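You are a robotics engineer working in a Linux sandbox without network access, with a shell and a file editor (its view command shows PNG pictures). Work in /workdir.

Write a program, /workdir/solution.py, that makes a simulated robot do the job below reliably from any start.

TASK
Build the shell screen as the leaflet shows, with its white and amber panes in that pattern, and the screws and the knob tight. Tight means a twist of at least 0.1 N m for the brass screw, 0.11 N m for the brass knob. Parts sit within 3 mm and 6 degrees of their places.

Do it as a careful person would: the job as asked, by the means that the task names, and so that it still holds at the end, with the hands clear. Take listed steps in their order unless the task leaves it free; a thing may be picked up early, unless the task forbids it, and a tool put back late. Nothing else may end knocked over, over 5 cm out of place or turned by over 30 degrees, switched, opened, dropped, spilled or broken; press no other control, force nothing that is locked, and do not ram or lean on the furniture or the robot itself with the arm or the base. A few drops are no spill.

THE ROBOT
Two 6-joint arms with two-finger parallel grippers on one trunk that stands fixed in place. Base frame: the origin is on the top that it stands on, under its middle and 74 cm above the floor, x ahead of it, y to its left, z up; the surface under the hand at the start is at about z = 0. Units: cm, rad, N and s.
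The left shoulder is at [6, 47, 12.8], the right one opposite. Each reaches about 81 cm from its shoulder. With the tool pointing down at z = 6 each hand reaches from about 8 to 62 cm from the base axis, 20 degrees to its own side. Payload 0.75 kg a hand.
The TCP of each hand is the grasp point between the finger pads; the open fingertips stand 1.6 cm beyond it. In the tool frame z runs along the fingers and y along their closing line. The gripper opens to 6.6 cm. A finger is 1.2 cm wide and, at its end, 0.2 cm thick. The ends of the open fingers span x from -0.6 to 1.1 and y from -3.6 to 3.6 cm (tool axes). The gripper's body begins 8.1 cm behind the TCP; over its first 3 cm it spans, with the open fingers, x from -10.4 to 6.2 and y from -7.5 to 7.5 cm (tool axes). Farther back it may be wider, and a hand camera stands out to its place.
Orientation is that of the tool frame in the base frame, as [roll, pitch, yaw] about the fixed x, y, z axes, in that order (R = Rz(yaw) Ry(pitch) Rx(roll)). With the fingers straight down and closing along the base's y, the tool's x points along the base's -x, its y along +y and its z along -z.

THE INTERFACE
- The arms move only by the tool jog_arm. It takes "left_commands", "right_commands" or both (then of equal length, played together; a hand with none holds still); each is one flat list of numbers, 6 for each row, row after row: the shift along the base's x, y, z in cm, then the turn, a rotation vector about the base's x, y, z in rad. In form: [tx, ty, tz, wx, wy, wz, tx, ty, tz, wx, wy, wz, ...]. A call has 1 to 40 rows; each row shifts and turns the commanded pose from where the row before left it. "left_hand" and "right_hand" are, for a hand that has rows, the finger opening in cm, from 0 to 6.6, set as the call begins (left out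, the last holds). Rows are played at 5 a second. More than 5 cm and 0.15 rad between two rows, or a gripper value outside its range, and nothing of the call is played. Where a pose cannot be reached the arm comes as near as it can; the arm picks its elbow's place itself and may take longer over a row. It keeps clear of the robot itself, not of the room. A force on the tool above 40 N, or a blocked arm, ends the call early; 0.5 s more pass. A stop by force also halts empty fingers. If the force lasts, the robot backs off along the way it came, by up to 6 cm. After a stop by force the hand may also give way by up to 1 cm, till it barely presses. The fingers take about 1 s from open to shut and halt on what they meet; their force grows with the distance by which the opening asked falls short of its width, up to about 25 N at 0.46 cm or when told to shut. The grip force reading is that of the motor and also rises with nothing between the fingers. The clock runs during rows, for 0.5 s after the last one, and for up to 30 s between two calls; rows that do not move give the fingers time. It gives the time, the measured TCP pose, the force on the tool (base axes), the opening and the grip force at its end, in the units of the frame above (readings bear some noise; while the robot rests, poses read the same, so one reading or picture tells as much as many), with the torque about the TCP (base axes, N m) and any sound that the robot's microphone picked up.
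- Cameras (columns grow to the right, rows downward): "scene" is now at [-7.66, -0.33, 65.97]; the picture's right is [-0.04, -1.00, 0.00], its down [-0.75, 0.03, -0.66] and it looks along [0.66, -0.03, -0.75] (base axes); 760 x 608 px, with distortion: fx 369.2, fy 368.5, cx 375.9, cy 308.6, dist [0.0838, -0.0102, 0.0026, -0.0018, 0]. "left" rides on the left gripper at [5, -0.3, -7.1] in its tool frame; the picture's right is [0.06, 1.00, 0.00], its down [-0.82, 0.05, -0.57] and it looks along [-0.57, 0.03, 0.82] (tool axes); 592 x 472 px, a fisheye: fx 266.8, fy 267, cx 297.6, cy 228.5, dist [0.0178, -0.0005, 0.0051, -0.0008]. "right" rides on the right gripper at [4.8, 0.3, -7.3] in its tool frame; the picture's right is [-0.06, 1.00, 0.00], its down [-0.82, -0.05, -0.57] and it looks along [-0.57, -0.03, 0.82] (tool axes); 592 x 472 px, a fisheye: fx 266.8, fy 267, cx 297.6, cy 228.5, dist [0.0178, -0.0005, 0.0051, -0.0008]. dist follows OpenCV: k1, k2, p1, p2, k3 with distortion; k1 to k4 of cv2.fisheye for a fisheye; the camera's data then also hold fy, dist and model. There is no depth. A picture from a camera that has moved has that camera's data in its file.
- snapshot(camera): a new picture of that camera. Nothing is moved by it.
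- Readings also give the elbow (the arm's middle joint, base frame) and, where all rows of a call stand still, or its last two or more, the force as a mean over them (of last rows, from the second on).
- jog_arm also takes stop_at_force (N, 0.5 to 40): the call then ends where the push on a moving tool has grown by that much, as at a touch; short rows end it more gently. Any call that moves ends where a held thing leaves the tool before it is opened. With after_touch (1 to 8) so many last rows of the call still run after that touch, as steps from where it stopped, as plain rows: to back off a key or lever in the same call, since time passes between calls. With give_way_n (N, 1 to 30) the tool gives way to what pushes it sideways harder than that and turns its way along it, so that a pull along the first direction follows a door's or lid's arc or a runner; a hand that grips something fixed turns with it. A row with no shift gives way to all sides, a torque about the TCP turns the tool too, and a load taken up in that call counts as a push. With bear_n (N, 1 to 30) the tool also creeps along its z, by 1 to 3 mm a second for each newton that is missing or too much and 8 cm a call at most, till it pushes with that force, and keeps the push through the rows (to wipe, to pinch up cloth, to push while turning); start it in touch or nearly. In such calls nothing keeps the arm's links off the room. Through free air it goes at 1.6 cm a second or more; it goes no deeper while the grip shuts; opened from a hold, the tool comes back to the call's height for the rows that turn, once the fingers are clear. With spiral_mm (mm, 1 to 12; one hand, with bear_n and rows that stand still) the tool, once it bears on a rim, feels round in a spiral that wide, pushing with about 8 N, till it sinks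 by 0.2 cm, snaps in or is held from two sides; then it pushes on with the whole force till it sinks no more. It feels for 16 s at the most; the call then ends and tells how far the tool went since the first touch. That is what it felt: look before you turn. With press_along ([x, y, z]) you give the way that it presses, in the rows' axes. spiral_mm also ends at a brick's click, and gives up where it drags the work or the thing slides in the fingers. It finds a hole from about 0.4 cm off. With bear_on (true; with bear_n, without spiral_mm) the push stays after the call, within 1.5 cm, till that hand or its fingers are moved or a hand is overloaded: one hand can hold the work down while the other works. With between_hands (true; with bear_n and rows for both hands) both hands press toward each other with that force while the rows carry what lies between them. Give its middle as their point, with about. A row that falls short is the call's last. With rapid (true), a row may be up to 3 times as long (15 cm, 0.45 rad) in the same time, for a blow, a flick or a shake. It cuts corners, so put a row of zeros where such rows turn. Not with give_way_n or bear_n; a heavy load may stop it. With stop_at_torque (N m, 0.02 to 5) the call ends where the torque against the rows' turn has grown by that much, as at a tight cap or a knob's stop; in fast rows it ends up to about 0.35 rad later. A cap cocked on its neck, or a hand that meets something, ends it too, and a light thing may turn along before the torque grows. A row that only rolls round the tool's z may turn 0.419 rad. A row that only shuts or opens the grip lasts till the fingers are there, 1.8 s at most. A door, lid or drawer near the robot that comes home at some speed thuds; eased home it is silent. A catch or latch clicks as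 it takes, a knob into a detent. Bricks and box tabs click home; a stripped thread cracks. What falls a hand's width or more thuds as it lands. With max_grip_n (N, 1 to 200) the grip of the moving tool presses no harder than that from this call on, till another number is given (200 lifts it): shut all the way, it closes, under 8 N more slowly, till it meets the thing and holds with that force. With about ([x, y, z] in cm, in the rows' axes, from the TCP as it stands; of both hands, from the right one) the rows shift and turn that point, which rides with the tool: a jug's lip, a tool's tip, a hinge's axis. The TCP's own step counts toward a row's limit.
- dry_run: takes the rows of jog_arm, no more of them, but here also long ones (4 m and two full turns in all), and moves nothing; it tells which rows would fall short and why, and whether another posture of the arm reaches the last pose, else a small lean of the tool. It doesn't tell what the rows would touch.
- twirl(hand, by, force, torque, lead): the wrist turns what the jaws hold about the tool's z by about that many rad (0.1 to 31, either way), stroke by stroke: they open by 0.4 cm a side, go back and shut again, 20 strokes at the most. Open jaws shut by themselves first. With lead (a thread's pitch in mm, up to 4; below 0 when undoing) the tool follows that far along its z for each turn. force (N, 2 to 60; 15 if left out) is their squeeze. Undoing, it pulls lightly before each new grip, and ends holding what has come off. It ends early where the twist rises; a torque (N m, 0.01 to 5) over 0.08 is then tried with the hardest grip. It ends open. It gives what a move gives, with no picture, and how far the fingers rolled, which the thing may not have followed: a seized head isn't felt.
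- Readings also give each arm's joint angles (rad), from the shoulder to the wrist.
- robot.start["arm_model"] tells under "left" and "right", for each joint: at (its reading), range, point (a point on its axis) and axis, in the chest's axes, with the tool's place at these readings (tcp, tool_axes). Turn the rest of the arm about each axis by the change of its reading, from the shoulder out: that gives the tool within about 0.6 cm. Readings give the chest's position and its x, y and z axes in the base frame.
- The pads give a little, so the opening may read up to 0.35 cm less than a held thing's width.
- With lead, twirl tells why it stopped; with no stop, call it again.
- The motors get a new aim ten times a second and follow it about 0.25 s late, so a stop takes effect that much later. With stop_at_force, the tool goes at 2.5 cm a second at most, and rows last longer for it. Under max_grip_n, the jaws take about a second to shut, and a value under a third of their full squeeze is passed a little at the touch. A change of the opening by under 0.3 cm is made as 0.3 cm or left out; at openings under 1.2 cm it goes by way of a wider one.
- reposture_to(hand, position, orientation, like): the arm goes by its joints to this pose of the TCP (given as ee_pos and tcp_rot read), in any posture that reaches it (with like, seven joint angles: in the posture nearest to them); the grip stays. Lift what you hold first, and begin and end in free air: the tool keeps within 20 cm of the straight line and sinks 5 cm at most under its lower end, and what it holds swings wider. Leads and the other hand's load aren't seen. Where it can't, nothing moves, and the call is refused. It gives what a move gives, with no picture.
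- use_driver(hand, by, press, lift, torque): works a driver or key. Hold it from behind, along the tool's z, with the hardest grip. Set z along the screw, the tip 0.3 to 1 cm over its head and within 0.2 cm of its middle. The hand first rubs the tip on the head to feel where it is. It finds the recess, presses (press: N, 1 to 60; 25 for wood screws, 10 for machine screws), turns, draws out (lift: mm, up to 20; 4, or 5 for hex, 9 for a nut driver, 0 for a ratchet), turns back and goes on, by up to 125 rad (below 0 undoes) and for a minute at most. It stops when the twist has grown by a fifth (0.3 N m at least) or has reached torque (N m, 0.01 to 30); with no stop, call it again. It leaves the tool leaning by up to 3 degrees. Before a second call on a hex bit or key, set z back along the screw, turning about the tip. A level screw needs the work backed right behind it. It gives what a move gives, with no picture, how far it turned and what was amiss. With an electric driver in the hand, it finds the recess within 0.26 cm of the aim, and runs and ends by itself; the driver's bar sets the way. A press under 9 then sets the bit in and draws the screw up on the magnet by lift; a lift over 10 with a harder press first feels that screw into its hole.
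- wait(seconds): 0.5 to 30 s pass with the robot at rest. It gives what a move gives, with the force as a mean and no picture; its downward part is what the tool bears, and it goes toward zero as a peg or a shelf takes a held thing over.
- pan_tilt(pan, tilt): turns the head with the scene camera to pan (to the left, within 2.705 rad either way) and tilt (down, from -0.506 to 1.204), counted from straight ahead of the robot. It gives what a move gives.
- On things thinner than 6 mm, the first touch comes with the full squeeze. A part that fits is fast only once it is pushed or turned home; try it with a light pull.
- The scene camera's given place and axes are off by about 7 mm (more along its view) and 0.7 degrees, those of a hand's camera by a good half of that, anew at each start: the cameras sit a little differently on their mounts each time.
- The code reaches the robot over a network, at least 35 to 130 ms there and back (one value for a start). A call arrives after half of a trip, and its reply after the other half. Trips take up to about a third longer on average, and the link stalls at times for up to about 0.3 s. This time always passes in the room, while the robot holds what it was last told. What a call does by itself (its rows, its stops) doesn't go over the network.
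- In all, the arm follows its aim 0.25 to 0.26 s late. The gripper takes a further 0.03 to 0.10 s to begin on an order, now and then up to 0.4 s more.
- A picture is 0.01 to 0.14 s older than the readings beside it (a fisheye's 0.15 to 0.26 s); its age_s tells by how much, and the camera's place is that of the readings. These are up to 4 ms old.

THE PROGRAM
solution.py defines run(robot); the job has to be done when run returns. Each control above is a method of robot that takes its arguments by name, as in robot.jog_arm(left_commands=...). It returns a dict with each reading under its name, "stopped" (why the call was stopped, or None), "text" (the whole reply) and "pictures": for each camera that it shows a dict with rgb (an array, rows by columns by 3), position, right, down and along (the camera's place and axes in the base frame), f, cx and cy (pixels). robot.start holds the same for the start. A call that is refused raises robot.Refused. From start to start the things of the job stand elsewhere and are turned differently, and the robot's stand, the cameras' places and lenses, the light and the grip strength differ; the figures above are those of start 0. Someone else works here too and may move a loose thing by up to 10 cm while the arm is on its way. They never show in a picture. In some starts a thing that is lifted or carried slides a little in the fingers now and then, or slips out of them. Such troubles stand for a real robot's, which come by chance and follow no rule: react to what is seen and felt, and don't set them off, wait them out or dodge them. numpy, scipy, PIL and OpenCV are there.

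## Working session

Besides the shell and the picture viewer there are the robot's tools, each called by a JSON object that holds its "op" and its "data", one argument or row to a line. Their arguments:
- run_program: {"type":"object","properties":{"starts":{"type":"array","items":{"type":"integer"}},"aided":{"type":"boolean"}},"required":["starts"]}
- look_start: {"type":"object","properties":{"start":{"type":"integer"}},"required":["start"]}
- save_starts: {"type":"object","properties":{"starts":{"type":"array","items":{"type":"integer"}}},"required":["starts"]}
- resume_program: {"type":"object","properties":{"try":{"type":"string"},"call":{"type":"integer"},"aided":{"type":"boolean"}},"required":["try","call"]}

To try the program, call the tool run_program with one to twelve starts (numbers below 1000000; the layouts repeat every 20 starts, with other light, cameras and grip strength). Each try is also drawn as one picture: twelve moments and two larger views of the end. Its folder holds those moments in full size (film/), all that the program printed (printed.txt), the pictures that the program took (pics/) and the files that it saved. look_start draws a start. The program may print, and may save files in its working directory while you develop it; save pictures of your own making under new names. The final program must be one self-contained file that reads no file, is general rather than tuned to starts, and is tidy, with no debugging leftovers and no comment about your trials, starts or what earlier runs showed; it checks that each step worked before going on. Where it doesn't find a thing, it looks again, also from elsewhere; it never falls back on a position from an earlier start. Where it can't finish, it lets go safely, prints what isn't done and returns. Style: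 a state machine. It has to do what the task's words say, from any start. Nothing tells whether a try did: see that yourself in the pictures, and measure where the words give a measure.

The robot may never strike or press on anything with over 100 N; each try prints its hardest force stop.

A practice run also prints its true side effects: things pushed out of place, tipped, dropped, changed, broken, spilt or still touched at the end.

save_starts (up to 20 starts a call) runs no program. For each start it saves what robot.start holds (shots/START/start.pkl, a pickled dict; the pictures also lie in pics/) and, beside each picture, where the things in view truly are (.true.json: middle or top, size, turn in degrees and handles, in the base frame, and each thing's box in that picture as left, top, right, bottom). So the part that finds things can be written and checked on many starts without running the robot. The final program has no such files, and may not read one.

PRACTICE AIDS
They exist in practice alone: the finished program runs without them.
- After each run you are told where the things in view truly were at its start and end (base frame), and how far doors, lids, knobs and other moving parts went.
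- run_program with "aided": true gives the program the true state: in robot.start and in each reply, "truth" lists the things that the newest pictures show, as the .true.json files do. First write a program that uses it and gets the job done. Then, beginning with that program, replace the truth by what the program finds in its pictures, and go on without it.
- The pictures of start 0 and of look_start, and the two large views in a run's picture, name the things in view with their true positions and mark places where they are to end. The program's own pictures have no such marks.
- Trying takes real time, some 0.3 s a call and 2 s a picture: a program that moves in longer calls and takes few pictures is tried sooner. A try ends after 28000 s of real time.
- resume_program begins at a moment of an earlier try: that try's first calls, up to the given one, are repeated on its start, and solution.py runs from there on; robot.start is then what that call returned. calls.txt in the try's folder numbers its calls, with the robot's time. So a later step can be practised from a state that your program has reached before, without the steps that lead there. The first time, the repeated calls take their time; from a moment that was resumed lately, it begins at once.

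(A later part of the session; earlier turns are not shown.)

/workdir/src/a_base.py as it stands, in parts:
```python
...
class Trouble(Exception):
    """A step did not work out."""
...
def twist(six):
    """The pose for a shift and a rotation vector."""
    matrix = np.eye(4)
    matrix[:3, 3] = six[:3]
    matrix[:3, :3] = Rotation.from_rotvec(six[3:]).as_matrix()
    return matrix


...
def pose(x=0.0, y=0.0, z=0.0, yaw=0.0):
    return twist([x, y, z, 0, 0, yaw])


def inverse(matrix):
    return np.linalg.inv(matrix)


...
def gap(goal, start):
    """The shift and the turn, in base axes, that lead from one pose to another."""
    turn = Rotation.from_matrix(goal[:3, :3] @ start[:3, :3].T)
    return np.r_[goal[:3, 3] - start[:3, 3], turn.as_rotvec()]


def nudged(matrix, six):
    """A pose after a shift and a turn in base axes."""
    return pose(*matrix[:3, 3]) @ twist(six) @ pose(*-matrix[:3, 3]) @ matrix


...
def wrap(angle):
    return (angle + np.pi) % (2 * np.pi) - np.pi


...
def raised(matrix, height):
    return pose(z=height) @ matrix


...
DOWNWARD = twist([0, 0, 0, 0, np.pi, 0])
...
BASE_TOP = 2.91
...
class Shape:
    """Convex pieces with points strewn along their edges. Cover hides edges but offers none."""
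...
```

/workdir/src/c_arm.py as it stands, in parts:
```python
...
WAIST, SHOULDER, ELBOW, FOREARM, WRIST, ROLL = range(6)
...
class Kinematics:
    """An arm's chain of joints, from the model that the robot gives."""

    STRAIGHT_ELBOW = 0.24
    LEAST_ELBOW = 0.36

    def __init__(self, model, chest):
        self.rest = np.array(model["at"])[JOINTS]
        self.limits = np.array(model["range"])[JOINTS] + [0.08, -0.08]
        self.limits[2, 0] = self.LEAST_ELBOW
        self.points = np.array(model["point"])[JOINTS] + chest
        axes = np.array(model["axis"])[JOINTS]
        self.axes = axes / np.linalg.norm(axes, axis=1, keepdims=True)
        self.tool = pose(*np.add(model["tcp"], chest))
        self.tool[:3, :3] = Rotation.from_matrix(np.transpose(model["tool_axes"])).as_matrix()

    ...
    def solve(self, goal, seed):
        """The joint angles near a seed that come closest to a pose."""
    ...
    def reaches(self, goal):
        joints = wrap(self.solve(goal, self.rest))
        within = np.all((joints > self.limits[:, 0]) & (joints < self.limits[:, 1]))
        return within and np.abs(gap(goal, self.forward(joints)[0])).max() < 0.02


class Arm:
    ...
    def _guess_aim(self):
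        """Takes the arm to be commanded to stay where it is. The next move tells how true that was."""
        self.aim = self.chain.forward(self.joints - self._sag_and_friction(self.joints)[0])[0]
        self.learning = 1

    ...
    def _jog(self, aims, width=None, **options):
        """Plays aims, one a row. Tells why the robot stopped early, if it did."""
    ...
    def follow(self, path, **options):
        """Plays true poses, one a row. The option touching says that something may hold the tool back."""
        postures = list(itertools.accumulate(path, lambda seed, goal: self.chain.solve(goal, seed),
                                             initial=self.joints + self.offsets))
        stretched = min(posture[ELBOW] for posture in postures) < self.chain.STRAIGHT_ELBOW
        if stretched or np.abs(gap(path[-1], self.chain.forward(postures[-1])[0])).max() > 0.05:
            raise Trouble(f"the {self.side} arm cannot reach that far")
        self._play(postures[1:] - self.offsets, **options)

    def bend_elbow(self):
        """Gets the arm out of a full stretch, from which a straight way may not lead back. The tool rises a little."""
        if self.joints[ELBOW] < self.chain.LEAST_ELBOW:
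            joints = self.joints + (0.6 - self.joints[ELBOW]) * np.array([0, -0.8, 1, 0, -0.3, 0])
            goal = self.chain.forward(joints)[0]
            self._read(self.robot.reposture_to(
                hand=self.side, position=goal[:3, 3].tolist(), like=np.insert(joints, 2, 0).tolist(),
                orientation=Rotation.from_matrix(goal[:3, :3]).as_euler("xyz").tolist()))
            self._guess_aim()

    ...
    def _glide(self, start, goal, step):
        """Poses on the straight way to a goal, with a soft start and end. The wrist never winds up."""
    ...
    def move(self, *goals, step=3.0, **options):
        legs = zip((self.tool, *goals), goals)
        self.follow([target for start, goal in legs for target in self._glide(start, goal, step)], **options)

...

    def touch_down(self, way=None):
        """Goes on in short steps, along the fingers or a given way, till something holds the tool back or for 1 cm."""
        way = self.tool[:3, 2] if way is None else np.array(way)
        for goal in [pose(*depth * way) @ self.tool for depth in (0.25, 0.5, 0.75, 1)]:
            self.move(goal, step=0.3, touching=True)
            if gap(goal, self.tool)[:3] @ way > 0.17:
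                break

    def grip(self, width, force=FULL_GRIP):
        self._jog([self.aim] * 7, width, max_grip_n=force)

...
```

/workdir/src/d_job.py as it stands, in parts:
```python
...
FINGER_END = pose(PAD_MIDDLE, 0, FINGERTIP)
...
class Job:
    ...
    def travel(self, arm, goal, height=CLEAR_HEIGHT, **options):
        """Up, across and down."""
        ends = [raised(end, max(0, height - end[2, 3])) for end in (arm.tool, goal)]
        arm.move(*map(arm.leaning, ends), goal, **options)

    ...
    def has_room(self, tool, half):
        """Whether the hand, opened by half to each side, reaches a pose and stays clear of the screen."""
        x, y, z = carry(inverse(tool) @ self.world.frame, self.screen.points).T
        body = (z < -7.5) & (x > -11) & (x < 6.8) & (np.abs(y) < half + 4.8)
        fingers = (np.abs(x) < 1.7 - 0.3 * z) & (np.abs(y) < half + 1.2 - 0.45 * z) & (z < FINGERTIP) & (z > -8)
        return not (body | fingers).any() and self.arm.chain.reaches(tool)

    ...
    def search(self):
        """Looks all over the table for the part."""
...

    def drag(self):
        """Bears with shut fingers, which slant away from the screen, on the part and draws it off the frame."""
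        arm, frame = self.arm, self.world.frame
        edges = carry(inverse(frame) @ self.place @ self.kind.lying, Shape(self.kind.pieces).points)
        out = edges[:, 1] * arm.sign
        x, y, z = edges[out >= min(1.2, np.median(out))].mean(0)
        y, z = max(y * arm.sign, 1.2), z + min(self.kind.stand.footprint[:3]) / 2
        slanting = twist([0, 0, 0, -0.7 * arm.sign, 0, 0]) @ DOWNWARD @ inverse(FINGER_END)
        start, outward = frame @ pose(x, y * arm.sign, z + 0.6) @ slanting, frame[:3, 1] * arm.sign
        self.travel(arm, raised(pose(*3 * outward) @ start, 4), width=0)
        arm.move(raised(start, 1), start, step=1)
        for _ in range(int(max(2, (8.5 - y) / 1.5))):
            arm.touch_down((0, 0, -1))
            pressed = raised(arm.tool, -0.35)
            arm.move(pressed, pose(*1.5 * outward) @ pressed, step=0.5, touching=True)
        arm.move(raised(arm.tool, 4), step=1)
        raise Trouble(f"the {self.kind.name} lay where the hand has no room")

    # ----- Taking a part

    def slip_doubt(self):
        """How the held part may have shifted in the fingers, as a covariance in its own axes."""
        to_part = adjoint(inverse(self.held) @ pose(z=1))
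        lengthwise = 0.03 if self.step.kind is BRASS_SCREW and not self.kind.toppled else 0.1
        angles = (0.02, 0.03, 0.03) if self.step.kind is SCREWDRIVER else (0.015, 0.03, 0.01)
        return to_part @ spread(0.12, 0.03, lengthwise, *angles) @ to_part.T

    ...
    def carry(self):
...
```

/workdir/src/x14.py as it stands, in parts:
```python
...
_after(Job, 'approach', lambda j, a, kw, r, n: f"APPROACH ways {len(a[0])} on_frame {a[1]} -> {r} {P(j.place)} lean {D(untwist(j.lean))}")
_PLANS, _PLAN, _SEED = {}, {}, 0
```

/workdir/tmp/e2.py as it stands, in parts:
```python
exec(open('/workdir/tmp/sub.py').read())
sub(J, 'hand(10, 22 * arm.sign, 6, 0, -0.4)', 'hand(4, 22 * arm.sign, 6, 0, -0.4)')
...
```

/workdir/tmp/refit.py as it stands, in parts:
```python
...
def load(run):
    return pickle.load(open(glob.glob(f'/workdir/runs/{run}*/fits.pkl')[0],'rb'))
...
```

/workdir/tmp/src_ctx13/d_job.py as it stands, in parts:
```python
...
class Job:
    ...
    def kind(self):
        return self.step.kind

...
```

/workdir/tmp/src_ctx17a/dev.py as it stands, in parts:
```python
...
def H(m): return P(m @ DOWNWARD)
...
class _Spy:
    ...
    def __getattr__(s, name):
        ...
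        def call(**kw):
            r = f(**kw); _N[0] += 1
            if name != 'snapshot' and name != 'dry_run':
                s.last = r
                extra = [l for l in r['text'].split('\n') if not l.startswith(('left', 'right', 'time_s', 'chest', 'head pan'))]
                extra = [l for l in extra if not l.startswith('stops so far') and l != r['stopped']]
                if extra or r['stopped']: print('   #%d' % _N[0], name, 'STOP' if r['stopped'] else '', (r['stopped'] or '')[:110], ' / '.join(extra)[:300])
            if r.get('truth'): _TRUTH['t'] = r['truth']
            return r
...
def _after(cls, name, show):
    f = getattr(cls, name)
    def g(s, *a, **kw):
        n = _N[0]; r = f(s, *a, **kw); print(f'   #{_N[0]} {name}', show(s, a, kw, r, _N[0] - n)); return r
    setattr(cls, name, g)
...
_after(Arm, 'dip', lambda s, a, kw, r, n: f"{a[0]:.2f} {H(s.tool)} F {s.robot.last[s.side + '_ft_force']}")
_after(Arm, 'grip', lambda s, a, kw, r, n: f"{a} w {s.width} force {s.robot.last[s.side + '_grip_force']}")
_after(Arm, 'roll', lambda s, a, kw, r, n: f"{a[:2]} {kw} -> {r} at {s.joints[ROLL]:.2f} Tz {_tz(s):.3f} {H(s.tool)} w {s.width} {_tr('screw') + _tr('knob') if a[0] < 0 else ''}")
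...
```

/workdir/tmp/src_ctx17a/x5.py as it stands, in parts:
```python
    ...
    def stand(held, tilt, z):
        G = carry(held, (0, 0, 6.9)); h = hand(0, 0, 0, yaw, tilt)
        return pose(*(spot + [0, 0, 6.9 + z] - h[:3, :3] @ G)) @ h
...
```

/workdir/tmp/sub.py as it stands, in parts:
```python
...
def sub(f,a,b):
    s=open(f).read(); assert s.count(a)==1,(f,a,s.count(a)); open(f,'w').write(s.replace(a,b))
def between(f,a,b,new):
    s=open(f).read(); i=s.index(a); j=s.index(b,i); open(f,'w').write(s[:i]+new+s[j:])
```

```bash
cd /workdir && ls runs/053_start3 && sed -n 508,520p runs/053_start3/calls.txt | cut -c1-700; sed -n 1024,1032p runs/053_start9/printed.txt | cut -c1-300; grep -n "^70[5-9]\b" runs/053_start9/calls.txt | cut -c1-600
```

```text
calls.txt
film
film.png
fits.pkl
pics
printed.txt
solution.py
states.pkl
508 1056.4 s jog_arm
509 1058.9 s jog_arm
510 1060.7 s jog_arm
511 1062.5 s jog_arm
512 1063.5 s jog_arm
513 1065.5 s jog_arm
514 1068.1 s jog_arm
515 1068.9 s jog_arm
516 1070.9 s jog_arm
517 1073.0 s jog_arm
518 1074.1 s jog_arm
519 1076.0 s jog_arm
520 1078.2 s jog_arm
   #704 approach APPROACH ways 1 on_frame False -> True (5.83,32.87,0.24|0.3,0.4,-109.2) lean [0.00 0.00 0.00|0.0 0.0 0.0]
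== #704 t=1517 GRASP step 8 amber pane frame (24.08,2.79,0.00|0.0,0.0,3.6)
   #705 left -> (5.68,32.51,5.39|0.3,0.4,-109.2) err [-0.03 -0.15 0.02|-0.1 -0.0 0.0] F [0.6, 0.1, -1.6] w 6.59 
   #706 fit 1 score 0.97 at (5.81,32.88,0.26|0.3,0.5,-109.1) moved [0.00 -0.03 0.02|-0.1 0.0 0.0] sd [0.01 0.01 0.02|0.4 0.3 0.2]
   #707 left -> (5.67,32.53,3.21|0.3,0.5,-109.1) err [0.02 -0.22 1.37|-0.2 -0.1 -0.1] F [0.1, 0.5, 5.0] w 6.59 
GRASP: the left arm fell short
== #707 t=1520 RECOVER step 8 amber pane frame (24.08,2.79,0.00|0.0,0.0,3.6)
   #708 grip (6.6,) w 6.59 force 0.1
   #709 grip (6.6,) w 6.47 force 0.0
705:705 1519.0 s jog_arm
706:706 1519.1 s snapshot
707:707 1520.2 s jog_arm
708:708 1522.1 s jog_arm
709:709 1524.1 s jog_arm
```

```bash
cd /workdir && sed -n 605,682p runs/053_start7/printed.txt | cut -c1-260
```

```text
   DROPPED 6 cross bar 0.88 [([24.5, -5.7, 3.8], 178.0, 0), ([30.4, -30.9, 1.2], -92.0, 0), ([16.7, -1.3, 9.8], 165.0, 0)]
CARRY: dev drop
== #393 t=837 RECOVER step 6 cross bar frame (22.78,-2.94,-0.01|-0.0,-0.0,-14.1)
   #394 grip (0,) w 0.0 force 25.7
   #395 grip (6.6,) w 6.57 force 0.0
   #396 grip (1.5,) w 1.48 force 0.1
   #397 right -> (22.00,-31.00,26.00|0.0,-0.0,34.4) err [0.00 -0.07 0.36|0.5 -0.3 -0.1] F [1.9, 0.8, 1.9] w 1.48 
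== #398 t=848 SEARCH step 6 cross bar frame (22.67,-2.84,-0.00|0.0,0.0,-14.3)
   #400 right -> (30.73,-5.58,23.00|-0.0,-0.0,67.5) err [-0.04 0.05 -0.04|-0.1 0.0 0.0] F [3.1, 4.7, 2.5] w 6.57 
   #402 right -> (20.82,-11.22,23.00|-0.0,-0.0,67.5) err [0.06 0.21 0.12|0.1 -0.1 0.1] F [3.6, 7.3, 4.7] w 6.57 
   #404 right -> (17.80,-0.22,23.00|-0.0,-0.0,67.5) err [-0.09 -0.21 0.21|0.2 0.2 -0.1] F [-3.4, -14.3, -8.6] w 6.57 
   #401 fit 3 score 0.61 at (23.19,-4.00,4.57|22.4,28.3,-5.5) moved [0.03 -0.02 0.03|1.4 0.6 -0.9] sd [0.13 0.05 0.24|2.3 3.9 1.5]
   #403 fit 3 score 0.36 at (23.17,-3.97,4.50|22.9,27.3,-5.4) moved [0.01 -0.00 -0.07|0.5 -0.9 0.4] sd [0.12 0.06 0.20|2.1 3.1 1.1]
   #405 fit 3 score 0.34 at (23.12,-3.90,4.41|23.0,28.3,-4.6) moved [-0.01 0.02 -0.13|-0.3 1.1 0.3] sd [0.11 0.06 0.12|1.8 2.1 0.9]
   #405 locate LOCATE spot [23.5  -4.75  1.  ] lie 0 0.87 (23.12,-3.90,4.41|23.0,28.3,-4.6) truth [([24.5, -5.7, 3.8], 178.0, 0), ([30.4, -30.9, 1.2], -92.0, 0), ([16.7, -1.3, 9.8], 165.0, 0)]
   #401 fit 3 score 0.37 at (23.42,-4.01,4.01|-10.9,11.6,175.3) moved [-0.00 -0.05 -0.01|-0.2 -0.6 0.4] sd [0.14 0.08 0.23|4.3 3.4 1.2]
   #403 fit 3 score 0.41 at (23.41,-4.00,4.00|-10.7,11.4,175.2) moved [0.02 -0.01 -0.01|0.2 -0.2 -0.2] sd [0.10 0.06 0.22|3.1 3.1 1.0]
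   #405 fit 3 score 0.41 at (23.38,-4.00,4.00|-10.4,10.0,176.3) moved [0.02 0.00 0.00|0.1 -1.6 0.8] sd [0.08 0.05 0.19|2.8 2.8 0.8]
   #405 locate LOCATE spot [23.5  -4.75  1.  ] lie 1 0.81 (23.38,-4.00,4.00|-10.4,10.0,176.3) truth [([24.5, -5.7, 3.8], 178.0, 0), ([30.4, -30.9, 1.2], -92.0, 0), ([16.7, -1.3, 9.8], 165.0, 0)]
   #405 approach APPROACH ways 2 on_frame True -> False (23.38,-4.00,4.00|-10.4,10.0,176.3) lean [0.00 0.00 0.00|0.0 0.0 0.0]
== #405 t=860 DRAG step 6 cross bar frame (22.67,-2.84,-0.00|0.0,0.0,-14.3)
   #406 right -> (21.60,-8.38,12.10|40.1,0.0,-14.3) err [-0.22 0.08 0.01|0.6 -0.1 0.1] F [0.3, 2.5, -1.1] w 0.0 
   #407 right -> (22.34,-5.48,8.10|40.1,0.0,-14.3) err [-0.04 0.14 0.02|0.2 0.1 0.5] F [-0.8, 0.1, -2.6] w 0.0 
   #408 right -> (22.29,-5.33,7.87|40.3,0.2,-13.8) err [0.04 0.14 -0.06|0.2 0.1 0.0] F [0.1, 2.6, -1.6] w 0.0 T
   #409 right -> (22.29,-5.33,7.62|40.3,0.2,-13.8) err [0.07 0.24 0.25|0.7 -0.1 0.2] F [1.5, 2.9, -1.5] w 0.0 T
   #410 right -> (21.99,-6.55,7.52|41.0,0.3,-13.6) err [0.13 0.18 0.31|0.8 -0.1 0.1] F [0.9, 2.5, 0.5] w 0.0 T
   #411 right -> (22.12,-6.37,7.58|41.8,0.4,-13.6) err [-0.16 0.22 0.01|0.3 -0.2 0.4] F [-0.3, 0.3, -1.3] w 0.0 T
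   #412 right -> (22.12,-6.37,7.33|41.8,0.4,-13.6) err [0.01 0.10 -0.08|0.4 1.7 -1.5] F [-1.5, -0.4, -2.2] w 0.0 T
   #413 right -> (22.12,-6.37,7.08|41.8,0.4,-13.6) err [0.16 0.22 0.30|0.6 -0.3 0.0] F [0.8, 0.7, -0.9] w 0.0 T
   #414 right -> (21.92,-7.60,7.02|42.5,0.2,-13.5) err [0.18 0.29 0.28|0.9 -0.2 -0.1] F [4.1, 4.8, -2.1] w 0.0 T
   #415 right -> (22.09,-7.31,7.05|43.4,0.2,-13.6) err [-0.04 0.11 -0.14|0.0 0.2 -0.0] F [0.0, 0.2, -0.7] w 0.0 T
   #416 right -> (22.09,-7.31,6.80|43.4,0.2,-13.6) err [0.07 0.21 0.28|0.6 -0.3 0.2] F [-1.5, 1.9, -0.8] w 0.0 T
   #417 right -> (21.80,-8.55,6.73|44.0,0.1,-13.4) err [0.25 0.35 0.34|0.9 -0.1 -0.2] F [2.3, 4.3, 0.2] w 0.0 T
   #418 right -> (22.05,-8.21,6.81|44.9,0.2,-13.6) err [0.02 0.12 -0.11|0.1 -0.2 0.0] F [-1.2, -0.2, -0.2] w 0.0 T
   #419 right -> (22.05,-8.21,6.56|44.9,0.2,-13.6) err [0.19 0.17 0.27|0.5 -0.3 -0.1] F [0.6, 1.1, -2.4] w 0.0 T
   #420 right -> (21.87,-9.49,6.49|45.5,0.0,-13.7) err [0.21 0.33 0.32|0.8 -0.6 0.1] F [0.3, 2.7, -0.1] w 0.0 T
   #421 right -> (22.08,-9.16,10.80|46.4,-0.3,-13.6) err [-0.02 0.09 0.23|0.5 -0.0 0.3] F [-1.6, -2.6, 0.5] w 0.0 
DRAG: the cross bar lay where the hand has no room
== #421 t=902 RECOVER step 6 cross bar frame (22.67,-2.84,-0.00|0.0,0.0,-14.3)
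   #422 grip (6.6,) w 6.57 force 0.0
   #423 grip (1.5,) w 1.48 force 0.0
   #424 right -> (22.00,-31.00,26.00|0.0,-0.0,34.4) err [-0.07 -0.27 -0.28|0.0 -0.4 -0.4] F [-3.7, -3.8, -5.8] w 1.48 
== #425 t=911 SEARCH step 6 cross bar frame (22.67,-2.84,-0.00|0.0,0.0,-14.3)
   #427 right -> (30.98,-5.62,23.00|-0.0,-0.0,67.2) err [-0.15 -0.07 -0.04|-0.1 -0.4 -0.1] F [-6.9, -11.6, -7.5] w 6.57 
   #429 right -> (21.04,-11.20,23.00|0.0,-0.0,67.2) err [0.23 0.24 -0.01|0.4 -0.5 -0.1] F [0.7, -0.2, -1.5] w 6.57 
   #431 right -> (18.07,-0.19,23.00|-0.0,-0.0,67.2) err [0.14 -0.07 -0.06|-0.2 0.1 0.0] F [-2.5, -3.8, -3.4] w 6.57 
   #428 fit 3 score 0.34 at (23.18,-3.79,3.51|-24.7,-8.5,175.5) moved [0.01 -0.15 -0.00|-2.9 -0.2 -0.2] sd [0.15 0.08 0.24|2.8 4.5 1.6]
   #430 fit 3 score 0.35 at (23.22,-3.79,3.41|-26.9,-5.7,176.2) moved [-0.05 0.04 -0.08|-2.1 2.2 1.9] sd [0.14 0.07 0.26|2.4 4.0 1.1]
   #432 fit 3 score 0.46 at (23.10,-3.74,3.35|-27.5,-8.9,177.9) moved [0.12 -0.00 -0.08|-0.4 -3.6 -0.0] sd [0.11 0.08 0.14|2.2 2.9 1.1]
   #432 locate LOCATE spot [23.75 -4.75  1.  ] lie 0 0.83 (23.10,-3.74,3.35|-27.5,-8.9,177.9) truth [([24.5, -5.7, 3.8], 178.0, 0), ([30.4, -30.9, 1.2], -92.0, 0), ([16.7, -1.3, 9.8], 165.0, 0)]
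   #428 fit 3 score 0.35 at (23.30,-4.18,3.99|-1.3,-14.6,-177.9) moved [-0.08 0.01 -0.03|0.8 0.7 3.4] sd [0.11 0.05 0.24|3.5 4.5 1.4]
   #430 fit 3 score 0.43 at (23.39,-4.18,4.28|-0.1,-12.6,-177.8) moved [-0.02 -0.00 0.30|1.2 2.0 0.2] sd [0.10 0.07 0.18|3.0 3.4 1.3]
   #432 fit 3 score 0.48 at (23.44,-4.21,4.32|-0.5,-10.2,-179.2) moved [-0.04 0.03 0.06|-0.7 2.4 -1.4] sd [0.10 0.05 0.18|2.6 2.5 0.8]
   #432 locate LOCATE spot [23.75 -4.75  1.  ] lie 1 0.84 (23.44,-4.21,4.32|-0.5,-10.2,-179.2) truth [([24.5, -5.7, 3.8], 178.0, 0), ([30.4, -30.9, 1.2], -92.0, 0), ([16.7, -1.3, 9.8], 165.0, 0)]
   #432 approach APPROACH ways 2 on_frame True -> False (23.10,-3.74,3.35|-27.5,-8.9,177.9) lean [0.00 0.00 0.00|0.0 0.0 0.0]
== #432 t=923 DRAG step 6 cross bar frame (22.67,-2.84,-0.00|0.0,0.0,-14.3)
   #433 right -> (21.92,-8.67,11.42|40.1,0.0,-14.3) err [-0.06 0.17 0.20|0.3 0.3 0.2] F [-1.4, 1.3, -1.8] w 0.0 
   #434 right -> (22.66,-5.76,7.42|40.1,0.0,-14.3) err [0.07 0.16 -0.03|0.4 -0.1 0.2] F [-1.0, 1.9, -2.7] w 0.0 
   #435 right -> (22.73,-5.61,7.13|40.5,0.0,-14.1) err [0.09 0.04 0.03|0.0 -0.1 -0.3] F [-0.7, 0.5, -3.1] w 0.0 T
   #436 right -> (22.73,-5.61,6.88|40.5,0.0,-14.1) err [0.03 0.17 -0.01|0.3 0.1 -0.2] F [2.7, 4.7, -1.6] w 0.0 T
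   #437 right -> (22.73,-5.61,6.63|40.5,0.0,-14.1) err [0.10 0.04 0.12|0.3 -0.2 0.1] F [-0.3, 0.9, -1.8] w 0.0 T
   #438 right -> (22.73,-5.61,6.38|40.5,0.0,-14.1) err [0.07 0.10 0.01|0.6 0.9 -1.5] F [0.8, 1.7, -1.1] w 0.0 T
   #439 right -> (22.43,-6.96,6.04|40.9,1.0,-15.6) err [0.06 0.17 0.31|0.7 -0.1 -0.1] F [1.6, 2.3, 0.2] w 0.0 T
   #440 right -> (22.49,-6.78,6.11|41.6,1.1,-15.7) err [0.07 0.16 0.20|0.5 -0.4 0.2] F [0.2, 2.2, -1.6] w 0.0 T
   #441 right -> (22.20,-8.07,5.96|42.2,0.8,-15.5) err [0.05 0.10 0.36|0.8 -0.4 0.1] F [1.3, 1.5, 0.1] w 0.0 T
   #442 right -> (22.24,-7.97,6.07|43.1,0.7,-15.4) err [-0.09 0.01 0.07|0.2 -0.1 0.1] F [2.7, 2.3, -1.7] w 0.0 T
   #443 right -> (22.24,-7.97,5.82|43.1,0.7,-15.4) err [-0.05 0.06 0.10|0.3 0.1 -0.2] F [-0.2, 0.9, -1.0] w 0.0 T
   #444 right -> (22.24,-7.97,5.57|43.1,0.7,-15.4) err [0.00 0.01 0.04|0.2 0.1 -0.2] F [1.6, 1.7, -1.1] w 0.0 T
   #445 right -> (22.24,-7.97,5.32|43.1,0.7,-15.4) err [0.06 0.10 0.00|0.1 -0.1 -0.0] F [-0.3, 0.0, 0.1] w 0.0 T
   #446 right -> (21.93,-9.33,4.97|43.2,0.6,-15.4) err [0.20 0.16 0.32|0.8 -0.5 -0.1] F [2.1, 3.6, -1.6] w 0.0 T
   #447 right -> (22.13,-9.16,5.04|44.1,0.3,-15.5) err [-0.05 0.06 0.03|0.1 0.1 0.2] F [1.3, 2.5, -1.1] w 0.0 T
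   #448 right -> (22.13,-9.16,4.79|44.1,0.3,-15.5) err [0.07 0.04 -0.01|-0.0 -0.1 -0.1] F [0.4, -0.1, -1.8] w 0.0 T
   #449 right -> (22.13,-9.16,4.54|44.1,0.3,-15.5) err [0.07 0.13 0.11|0.3 -0.2 0.2] F [2.9, 3.4, -0.6] w 0.0 T
   #450 right -> (22.13,-9.16,4.29|44.1,0.3,-15.5) err [0.13 -0.00 -0.07|-0.0 -0.2 -0.2] F [1.5, 2.4, -2.1] w 0.0 T
   #451 right -> (21.89,-10.62,3.87|44.1,0.1,-15.7) err [0.12 0.14 0.22|0.5 -0.2 -0.0] F [1.3, -0.1, -2.6] w 0.0 T
   #452 right -> (22.00,-10.48,8.09|44.7,0.0,-15.7) err [-0.05 0.11 0.34|0.8 -0.1 -0.1] F [0.9, 0.9, -0.8] w 0.0 
DRAG: the cross bar lay where the hand has no room
== #452 t=972 RECOVER step 6 cross bar frame (22.67,-2.84,-0.00|0.0,0.0,-14.3)
```

```bash
cd /workdir && cat build.py | head -70; cat tmp/sub.py; cat > tmp/k1.py <<'E'
import pickle,numpy as np
src=open('/workdir/src/a_base.py').read()+open('/workdir/src/b_vision.py').read()+open('/workdir/src/c_arm.py').read()+open('/workdir/src/d_job.py').read()
exec(src)
np.set_printoptions(precision=2,suppress=True,linewidth=200)
st=pickle.load(open('/workdir/shots/3/start.pkl','rb'))
k=Kinematics(st['arm_model']['right'],st['chest position'])
print(np.array(st['arm_model']['right']['range']))
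def T(x,y,z,r,p,w):
    m=pose(x,y,z); m[:3,:3]=Rotation.from_euler('xyz',[r,p,w],degrees=True).as_matrix(); return m@DOWNWARD
q=k.rest
for a in [(16.38,-6.74,23,0,0,-16),(16.38,-6.74,23,40,0,-16),(16.38,-6.74,10.62,40.1,0,-16.2),(17.22,-3.86,6.62,40.1,0,-16.2),(16.87,-5.16,5.34,40.3,0,-16.3),(16.2,-7.36,4.98,42,0.7,-16.5),(16.31,-8.19,5.13,42.4,1,-16.2),(15.5,-11,3,40,0,-16),(15.5,-11,3,31,0,-16),(15.5,-11,3,24,0,-16),(17.22,-3.86,4.5,31,0,-16),(12,-3,4.5,31,0,-16),(11,-8,4,31,0,-16),(30,-8,4.5,31,0,-16),(29,-14,4,31,0,-16)]:
    q=k.solve(T(*a),k.rest); print(a,q)
E
python3 tmp/k1.py
```

```text
#!/usr/bin/env python3
"""build.py [-u UNTIL] [-r RUN CALL] [-x extra.py] [-f]"""
import argparse,pickle,base64,zlib,glob
p=argparse.ArgumentParser();p.add_argument('-u',type=int,default=99);p.add_argument('-r',nargs=2);p.add_argument('-x');p.add_argument('-f',action='store_true');a=p.parse_args()
rd=lambda f:open('/workdir/src/'+f).read()
s='\n\n'.join(rd(f).rstrip('\n')+'\n' for f in ['a_base.py','b_vision.py','c_arm.py','d_job.py'])
if not a.f:
    res=None
    if a.r:
        st=pickle.load(open(glob.glob(f'/workdir/runs/{a.r[0]}*/states.pkl')[0],'rb')); n,b,*e=st[int(a.r[1])]
        pics=pickle.load(open(glob.glob(f'/workdir/runs/{a.r[0]}*/fits.pkl')[0],'rb'))[0]
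        k=e[0] if e else max([k for k,v in st.items() if v[0]=='find' and k<=int(a.r[1])] or [-9])+1
        pic=None
        if k in pics:
            q={x:y for x,y in pics[k].items() if x in ('model','f','fy','cx','cy','dist')}; q['dist']=[float(v) for v in q['dist']]; q['rgb']=pics[k]['rgb'].tobytes()
            pic=base64.b64encode(pickle.dumps((k,q))).decode()
        res=(int(a.r[1]),n,base64.b64encode(zlib.compress(b)).decode(),pic); print('resume at',n,'earlier',k,pic and q['model'])
    s+=rd('dev.py')+f'_UNTIL = {a.u}\n_RESUME = {res!r}\n'+rd('x2.py')+(rd(a.x) if a.x else '')
open('/workdir/solution.py','w').write(s); compile(s,'solution.py','exec')
A,B,C,J='src/a_base.py','src/b_vision.py','src/c_arm.py','src/d_job.py'
def sub(f,a,b):
    s=open(f).read(); assert s.count(a)==1,(f,a,s.count(a)); open(f,'w').write(s.replace(a,b))
def between(f,a,b,new):
    s=open(f).read(); i=s.index(a); j=s.index(b,i); open(f,'w').write(s[:i]+new+s[j:])
[[-3.05  3.05]
 [-1.82  1.22]
 [ 0.    0.  ]
 [ 0.03  3.11]
 [-3.05  3.05]
 [-1.83  2.2 ]
 [-3.05  3.05]]
(16.38, -6.74, 23, 0, 0, -16) [1.32 0.19 1.31 0.   1.63 1.6 ]
(16.38, -6.74, 23, 40, 0, -16) [ 1.33 -0.22  1.96 -0.04  0.7   1.63]
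(16.38, -6.74, 10.62, 40.1, 0, -16.2) [ 1.33 -0.06  2.24 -0.11  0.26  1.71]
(17.22, -3.86, 6.62, 40.1, 0, -16.2) [ 1.33  0.11  2.19 -0.18  0.14  1.77]
(16.87, -5.16, 5.34, 40.3, 0, -16.3) [ 1.33  0.11  2.25 -0.35  0.08  1.95]
(16.2, -7.36, 4.98, 42, 0.7, -16.5) [ 1.33  0.06  2.36  1.02 -0.03  0.59]
(16.31, -8.19, 5.13, 42.4, 1, -16.2) [ 1.31  0.04  2.39  0.12 -0.03  1.48]
(15.5, -11, 3, 40, 0, -16) [ 1.32  0.03  2.49  0.27 -0.08  1.33]
(15.5, -11, 3, 31, 0, -16) [ 1.32  0.04  2.38 -0.08  0.19  1.67]
(15.5, -11, 3, 24, 0, -16) [ 1.32  0.06  2.29 -0.03  0.37  1.62]
(17.22, -3.86, 4.5, 31, 0, -16) [ 1.32  0.19  2.09 -0.05  0.32  1.65]
(12, -3, 4.5, 31, 0, -16) [ 1.48  0.19  2.09 -0.29  0.34  2.  ]
(11, -8, 4, 31, 0, -16) [ 1.5   0.07  2.29 -0.4   0.27  2.13]
(30, -8, 4.5, 31, 0, -16) [0.94 0.23 2.02 0.46 0.41 0.84]
(29, -14, 4, 31, 0, -16) [0.85 0.11 2.23 0.65 0.37 0.58]
```

```bash
cd /workdir && cat src/x2.py | head -64; grep -rh -A3 "dry" runs/*/printed.txt | cut -c1-400 | head -20; cat >> tmp/k1.py <<'E'
import re,glob
ks={s:Kinematics(st['arm_model'][s],st['chest position']) for s in('left','right')}
res={}
for f in ['runs/053_start9/printed.txt','runs/051_start33/printed.txt','runs/049_start3/printed.txt','runs/053_start3/printed.txt']:
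    state='';qs={s:ks[s].rest for s in ks}
    for l in open(f):
        if l.startswith('=='): state=l.split()[3]
        m=re.search(r'(left|right) -> \(([-\d.]+),([-\d.]+),([-\d.]+)\|([-\d.]+),([-\d.]+),([-\d.]+)\)',l)
        if m:
            s=m[1]; q=wrap(ks[s].solve(T(*map(float,m.groups()[1:])),ks[s].rest))
            res.setdefault(state,[]).append(q)
for s,v in res.items(): v=np.array(v); print(s,len(v),'wrist',v[:,4].min().round(2),v[:,4].max().round(2),'forearm',v[:,3].min().round(2),v[:,3].max().round(2))
E
python3 tmp/k1.py | tail -16
```

```text
def _pool(name): return [next(s.kind for s in LEAFLET if s.kind.name == name), *LIES[name], DRIVER_BY_SHAFT]
def _state(job):
    for a in job.arms.values(): a.robot = None
    r = job.robot; job.robot = job.world.robot = None
    cls = (Job, Arm, Calibration, Kinematics, Shape)
    def enc(o):
        if isinstance(o, cls): return ('obj', type(o).__name__, {k: enc(v) for k, v in vars(o).items() if not (type(o) is Calibration and k == 'arms')})
        if isinstance(o, Kind):
            pool = _pool(o.name)
            return ('kind', o.name, next(i for i, k in enumerate(pool) if k.grip is o.grip), o.side, tuple(o.stand.footprint) if o.stand.shape is None else False, o is job.step.kind, o.symmetry)
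        if isinstance(o, View): return ('view',)
        if isinstance(o, dict): return {k: enc(v) for k, v in o.items()}
        if type(o) in (list, tuple): return type(o)(enc(v) for v in o)
        if isinstance(o, Enum): return ('enum', o.name)
        return o
    b = _pk.dumps(enc(job))
    job.robot = job.world.robot = r
    for a in job.arms.values(): a.robot = r
    return b
def _restore(b, robot):
    def dec(o):
        if type(o) is tuple and o and isinstance(o[0], str) and o[0] == 'obj':
            x = object.__new__(globals()[o[1]]); x.__dict__.update({k: dec(v) for k, v in o[2].items()}); return x
        if type(o) is tuple and o and isinstance(o[0], str) and o[0] == 'enum': return State[o[1]]
        if type(o) is tuple and o and isinstance(o[0], str) and o[0] == 'kind':
            k = _pool(o[1])[o[2]]
            return k if o[5] else k._replace(side=o[3], symmetry=o[6] if len(o) > 6 else k.symmetry, stand=Stand(Footprint(*o[4]) if type(o[4]) is tuple else k.stand.footprint) if o[4] else k.stand)
        if isinstance(o, dict): return {k: dec(v) for k, v in o.items()}
        if type(o) in (list, tuple): return type(o)(dec(v) for v in o)
        return o
    job = dec(_pk.loads(b)); job.robot = job.world.robot = robot; job.world.arms = job.arms
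    for a in job.arms.values(): a.robot = robot
    if not hasattr(job, 'kind'): job.kind, job.lean = job.step.kind, np.eye(4)
    return job
_STATES = {}
def _wrap_state(name):
    f = getattr(Job, name)
    def g(job):
        if job.done >= _UNTIL: return State.DONE
        _STATES[_N[0]] = (name, _state(job), getattr(job.earlier, 'n', None))
        print(f'== #{_N[0]} t={job.robot.last["time_s"]:.0f} {name.upper()} step {job.done} {LEAFLET[min(job.done, len(LEAFLET) - 1)].kind.name} frame {P(job.world.frame)}')
        return f(job)
    setattr(Job, name, g)
for _s in State:
    if hasattr(Job, _s.name.lower()): _wrap_state(_s.name.lower())
def run(robot):
    robot = _Spy(robot)
    try:
        if _RESUME:
            _N[0], name, b, pic = _RESUME
            job = _restore(_zl.decompress(_b64.b64decode(b)), robot)
            job.earlier = None
            if pic:
                n, q = _pk.loads(_b64.b64decode(pic)); keep = _N[0]; _N[0] = n
                job.earlier = View(dict(q, rgb=cv2.imdecode(np.frombuffer(q['rgb'], np.uint8), 1)), job.world.head); _N[0] = keep
            _after_resume(job)
            job.run(State[name.upper()])
        else: Job(robot).run()
    except Exception: _tb.print_exc(file=__import__('sys').stdout)
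    _pk.dump(_STATES, open('states.pkl', 'wb'))
    _dump()
def _after_resume(job): pass
CALIBRATE 36 wrist 1.03 1.69 forearm -0.39 0.46
PARK 226 wrist 1.34 1.73 forearm -0.48 0.0
FIND 34 wrist 1.05 1.64 forearm -0.01 0.0
GRASP 258 wrist 0.71 1.91 forearm -0.49 0.54
RECOVER 31 wrist 1.68 1.69 forearm 0.0 0.0
SEARCH 92 wrist 0.88 1.94 forearm -0.38 0.46
HAND_OVER 56 wrist 0.82 1.69 forearm 0.0 0.57
CARRY 74 wrist 0.85 2.04 forearm -0.04 0.75
INSERT 84 wrist 1.39 1.84 forearm -0.02 0.02
CHECK 76 wrist 0.76 1.84 forearm 0.0 0.71
GIVE_UP 9 wrist 1.69 1.69 forearm 0.0 0.0
FASTEN 95 wrist 1.61 1.79 forearm -0.01 0.0
STAND_UP 123 wrist 0.69 1.68 forearm -0.29 1.03
TIGHTEN 6 wrist 1.82 2.05 forearm -0.0 0.0
STOW 12 wrist 0.64 1.69 forearm -0.28 0.0
DRAG 15 wrist -0.03 0.26 forearm -1.18 1.27
```

```bash
cd /workdir && cp -r src tmp/src_ctx18a
python3 - <<'E'
exec(open('/workdir/tmp/sub.py').read())
sub(C,'''    STRAIGHT_ELBOW = 0.24
    LEAST_ELBOW = 0.36
''','''    STRAIGHT = 0.24
    LEAST_BEND = 0.36
''')
sub(C,"self.limits[2, 0] = self.LEAST_ELBOW","self.limits[[ELBOW, WRIST], 0] = self.LEAST_BEND")
sub(C,"stretched = min(posture[ELBOW] for posture in postures) < self.chain.STRAIGHT_ELBOW","stretched = np.array(postures)[:, [ELBOW, WRIST]].min() < self.chain.STRAIGHT")
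sub(C,"self.joints[ELBOW] < self.chain.LEAST_ELBOW","self.joints[ELBOW] < self.chain.LEAST_BEND")
between(C,"    def touch_down(self","    def grip(self",'''    def can_go(self, goal):
        """Whether the robot finds that the tool gets to a pose, clear of the robot's own body."""
        way = list(self._glide(self.tool, goal, 4))
        rows = np.ravel(list(map(gap, way, [self.tool, *way]))[:40])
        return "short" not in self.robot.dry_run(**{f"{self.side}_commands": rows.tolist()})["text"]

    def touch_down(self):
        """Goes on along the fingers in short steps, till something holds the tool back or for 1 cm."""
        for goal in [self.tool @ pose(z=depth) for depth in (0.25, 0.5, 0.75, 1)]:
            self.move(goal, step=0.3, touching=True)
            if (inverse(self.tool) @ goal)[2, 3] > 0.17:
                break

    def wipe(self, way):
        """Bears down on what is under the tool and keeps that push along a way, whatever its height."""
        aims = [nudged(self.aim, gap(each, way[0])) for each in way]
        for rows in (aims[:1] * 15, aims):
            if why := self._jog(rows, bear_n=4, press_along=[0, 0, -1]):
                raise Trouble(f"the {self.side} arm was stopped: {why}")
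        self._guess_aim()

''')
between(J,"    def drag(self):","    # ----- Taking a part",'''    def drag(self):
        """Wipes the part off the frame with shut fingers, which slant as long as they are near the screen."""
        arm, frame = self.arm, self.world.frame
        edges = carry(inverse(frame) @ self.place @ self.kind.lying, Shape(self.kind.pieces).points) * [1, arm.sign, 1]
        x, start, z = edges[edges[:, 1] >= min(1.2, np.median(edges[:, 1]))].mean(0)
        z = max(z + min(self.kind.stand.footprint[:3]) / 2, BASE_TOP) + 1.5
        way = [frame @ twist([x, y * arm.sign, z, min(0, 0.1 * y - 0.65) * arm.sign, 0, 0]) @ DOWNWARD
               @ inverse(FINGER_END)
               for y in max(start - 0.5, 1.3) + np.linspace(0, np.clip(6 - edges[:, 1].min(), 3, 8), 20)]
        self.travel(arm, raised(pose(*3 * arm.sign * frame[:3, 1]) @ way[0], 3), width=0)
        arm.move(way[0], step=1)
        arm.wipe(way)
        arm.move(raised(arm.tool, 4), step=1)
        raise Trouble(f"the {self.kind.name} lay where the hand has no room")

''')
sub(J,"return not (body | fingers).any() and self.arm.chain.reaches(tool)","return not (body | fingers).any() and self.arm.chain.reaches(tool) and self.arm.can_go(tool)")
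s=open('src/dev.py').read()
s=s.replace("            if r.get('truth')","            if name == 'dry_run': print('   #%d dry' % _N[0], r['text'][:260].replace('\\n', ' / '))\n            if r.get('truth')")
s=s.replace("_after(Arm, 'grip'","_after(Arm, 'wipe', lambda s, a, kw, r, n: f\"{H(a[0][0])} .. {H(a[0][-1])} at {H(s.tool)} F {s.robot.last[s.side + '_ft_force']}\")\n_after(Arm, 'grip'")
open('src/dev.py','w').write(s)
E
sed -i 's/^_PLANS, _PLAN, _SEED = {}, {}, 0$/_PLANS, _PLAN, _SEED = {}, {}, 0/' src/x14.py
cat src/x14.py > tmp/x14c.py; echo '_PLAN = {8: 0.88, 10: -0.1, 13: -0.1, 14: 0.6}' >> tmp/x14c.py
./build.py -r 053_start7 398 -x ../tmp/x14c.py -u 7
```

```text
resume at search earlier 377 radial
```

```bash
cd /workdir && python3 tmp/fv.py 053_start7 401 403 405 2>&1 | tail -3
```

```text
(no output)
```

View /workdir/tmp/a.png

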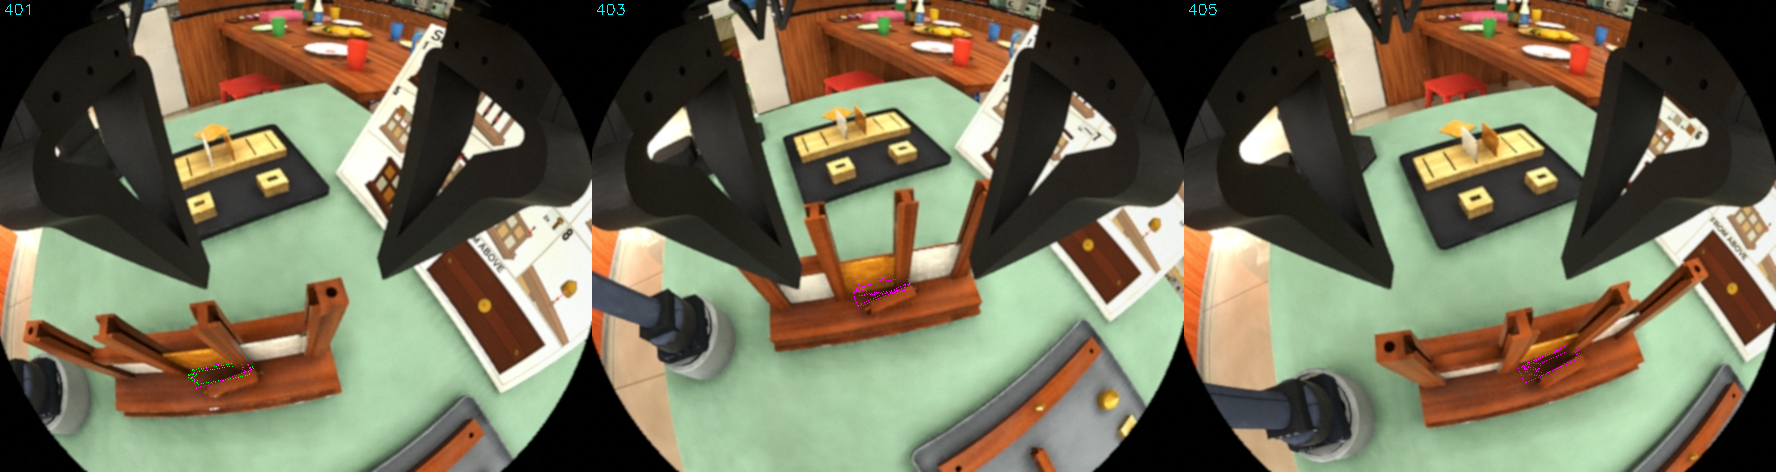

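{"op": "resume_program", "data": {
  "try": "053_start7",
  "call": 398,
  "aided": true
}}

```text
start 7: the program ran to its end; ended at 1081 s after 107 calls; force stops 0; side effects: none; picture: runs/054_start7/film.png
truly, at the start (base frame, cm): screen frame middle [41.2, -2.1, 8.4], turned 105.0 degrees; white pane middle [23.8, 31.6, 3.4], turned -91.0 degrees; amber pane middle [35.8, 31.4, 3.4], turned -91.0 degrees; white pane middle [27.8, 31.5, 3.4], turned -91.0 degrees; amber pane middle [39.8, 31.4, 3.4], turned -91.0 degrees; white pane middle [31.8, 31.5, 3.4], turned -91.0 degrees; amber pane middle [43.8, 31.4, 3.4], turned -91.0 degrees; grooved post middle [27.7, 20.5, 8.3], turned -91.0 degrees; grooved post middle [39.7, 20.4, 8.3], turned -91.0 degrees; cross bar middle [35.2, -30.7, 1.2], turned -83.0 degrees; cross bar middle [30.4, -30.9, 1.2], turned -92.0 degrees; cross bar middle [25.6, -31.2, 1.2], turned -85.0 degrees; top rail middle [32.8, -24.0, 1.9], turned 3.0 degrees; brass screw middle [43.0, -36.5, 1.4], turned -87.0 degrees; brass screw middle [43.2, -40.0, 1.4], turned -87.0 degrees; brass knob middle [42.2, -30.3, 1.8], turned -87.0 degrees
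truly, at the end (base frame, cm): screen frame middle [23.1, 2.8, 8.4], turned -164.0 degrees; white pane middle [29.6, 4.6, 6.0], turned 16.0 degrees; amber pane middle [35.8, 31.5, 3.4], turned -91.0 degrees; white pane middle [16.7, 1.0, 6.0], turned 15.0 degrees; white pane middle [31.8, 31.5, 3.4], turned -91.0 degrees; amber pane middle [34.7, 44.4, 0.1], turned 120.0 degrees; grooved post middle [19.9, 1.9, 8.9], turned 15.0 degrees; grooved post middle [26.3, 3.7, 8.9], turned -163.0 degrees; cross bar middle [23.1, 2.8, 9.8], turned 15.0 degrees; cross bar middle [30.4, -30.9, 1.2], turned -92.0 degrees; cross bar middle [16.7, 1.0, 9.8], turned -165.0 degrees; top rail middle [32.8, -24.0, 1.9], turned 3.0 degrees; brass screw middle [43.0, -36.5, 1.4], turned -87.0 degrees; brass screw middle [43.2, -40.0, 1.4], turned -87.0 degrees; brass knob middle [42.2, -30.3, 1.8], turned -87.0 degrees; stubby screwdriver middle [30.1, -39.0, 2.1], turned 3.0 degrees
.0] sd [0.01 0.02 0.02|0.1 0.1 0.1]
   #492 fit BAR score 0.63 at (22.55,2.97,17.26|0.4,-0.2,16.1) moved [0.01 -0.00 0.01|-0.1 -0.3 0.1] sd [0.02 0.02 0.04|0.7 0.8 0.2]
   #493 fit BAR score 0.85 at (22.55,2.97,17.19|0.4,-0.2,16.1) moved [-0.00 -0.00 -0.07|0.0 0.0 -0.0] sd [0.03 0.03 0.03|0.7 0.6 0.3]
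   #493 find_held held (-0.55,0.02,-1.84|0.2,-1.9,-0.4) 
   #493 sight_both foot -0.01 0.14 0.40 rot [ 0.4  -0.15  0.05] held [0.55 0.02 1.84] 
   #495 aim [0 0] calls 6 foot 0.03 0.03 0.44 rot [ 0.01 -0.25  0.06] held [0.55 0.02 1.84] 
   #496 dip 1.14 (23.28,2.88,17.93|1.0,1.7,16.5) F [1.7, -4.0, 1.3]
   #497 fit 27 score 0.77 at (22.63,3.01,0.00|0.3,-0.1,16.1) moved [0.07 0.14 0.01|0.3 -0.1 0.1] sd [0.03 0.01 0.02|0.0 0.1 0.0]
   #498 fit 27 score 0.84 at (22.61,2.84,-0.02|0.1,0.0,16.0) moved [-0.00 0.01 -0.01|0.0 0.0 -0.0] sd [0.01 0.02 0.02|0.1 0.1 0.1]
   #497 fit BAR score 0.59 at (22.71,2.66,16.08|1.0,-0.3,16.1) moved [0.01 0.01 -0.00|-0.1 -0.3 0.0] sd [0.03 0.02 0.05|0.7 0.8 0.3]
   #498 fit BAR score 0.80 at (22.70,2.66,16.08|1.1,0.0,16.0) moved [-0.01 0.00 0.01|0.1 0.3 -0.0] sd [0.03 0.04 0.03|0.7 0.6 0.4]
   #498 find_held held (-0.54,0.03,-1.84|0.2,-1.9,-0.4) 
   #498 sight_both foot 0.04 -0.17 -0.71 rot [ 1.01  0.03 -0.01] held [0.54 0.03 1.84] 
   #499 left -> (23.19,2.97,13.17|-0.1,1.9,16.4) err [0.12 -0.09 0.01|-0.3 -0.2 -0.2] F [3.0, -6.8, 2.4] w 1.06 T
   #500 grip (2.65,) w 2.7 force 0.0
   #501 left -> (23.32,2.89,21.00|-0.5,1.8,16.3) err [-0.03 -0.04 0.01|-0.4 -0.0 -0.1] F [-2.5, 5.5, -4.6] w 2.7 
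== #501 t=1069 CHECK step 6 cross bar frame (22.61,2.83,-0.01|0.1,-0.0,16.1)
   #502 left -> (22.00,31.00,26.00|0.0,-0.0,-34.4) err [-0.04 -0.01 0.16|-0.1 -0.6 0.1] F [-0.7, -1.4, 0.6] w 2.7 
   #503 right -> (27.04,-12.56,16.50|-0.0,-37.3,106.1) err [0.17 0.09 -0.00|-0.0 -0.6 0.1] F [3.2, 2.5, 0.8] w 6.61 
   #504 fit 27 score 0.76 at (22.59,2.84,0.02|0.1,-0.0,16.0) moved [-0.02 0.01 0.03|0.0 -0.0 -0.0] sd [0.01 0.02 0.02|0.1 0.1 0.1]
   #504 fit BAR score 0.91 at (22.58,2.80,8.97|0.2,-0.4,16.1) moved [-0.01 0.00 -0.00|0.1 -0.4 0.0] sd [0.09 0.05 0.03|0.6 0.7 0.6]
   #505 right -> (22.00,-31.00,26.00|0.0,-0.0,34.4) err [-0.09 -0.19 0.01|0.4 -0.1 -0.1] F [1.3, 0.7, 0.6] w 6.61 
Not done: fit the cross bar, fit the amber pane, fit the white pane, fit the amber pane, fit the top rail, fit the screw, fit the screw, tighten a screw with the screwdriver, tighten a screw with the screwdriver, put back the screwdriver, fit the knob
calls 505 real 821
```

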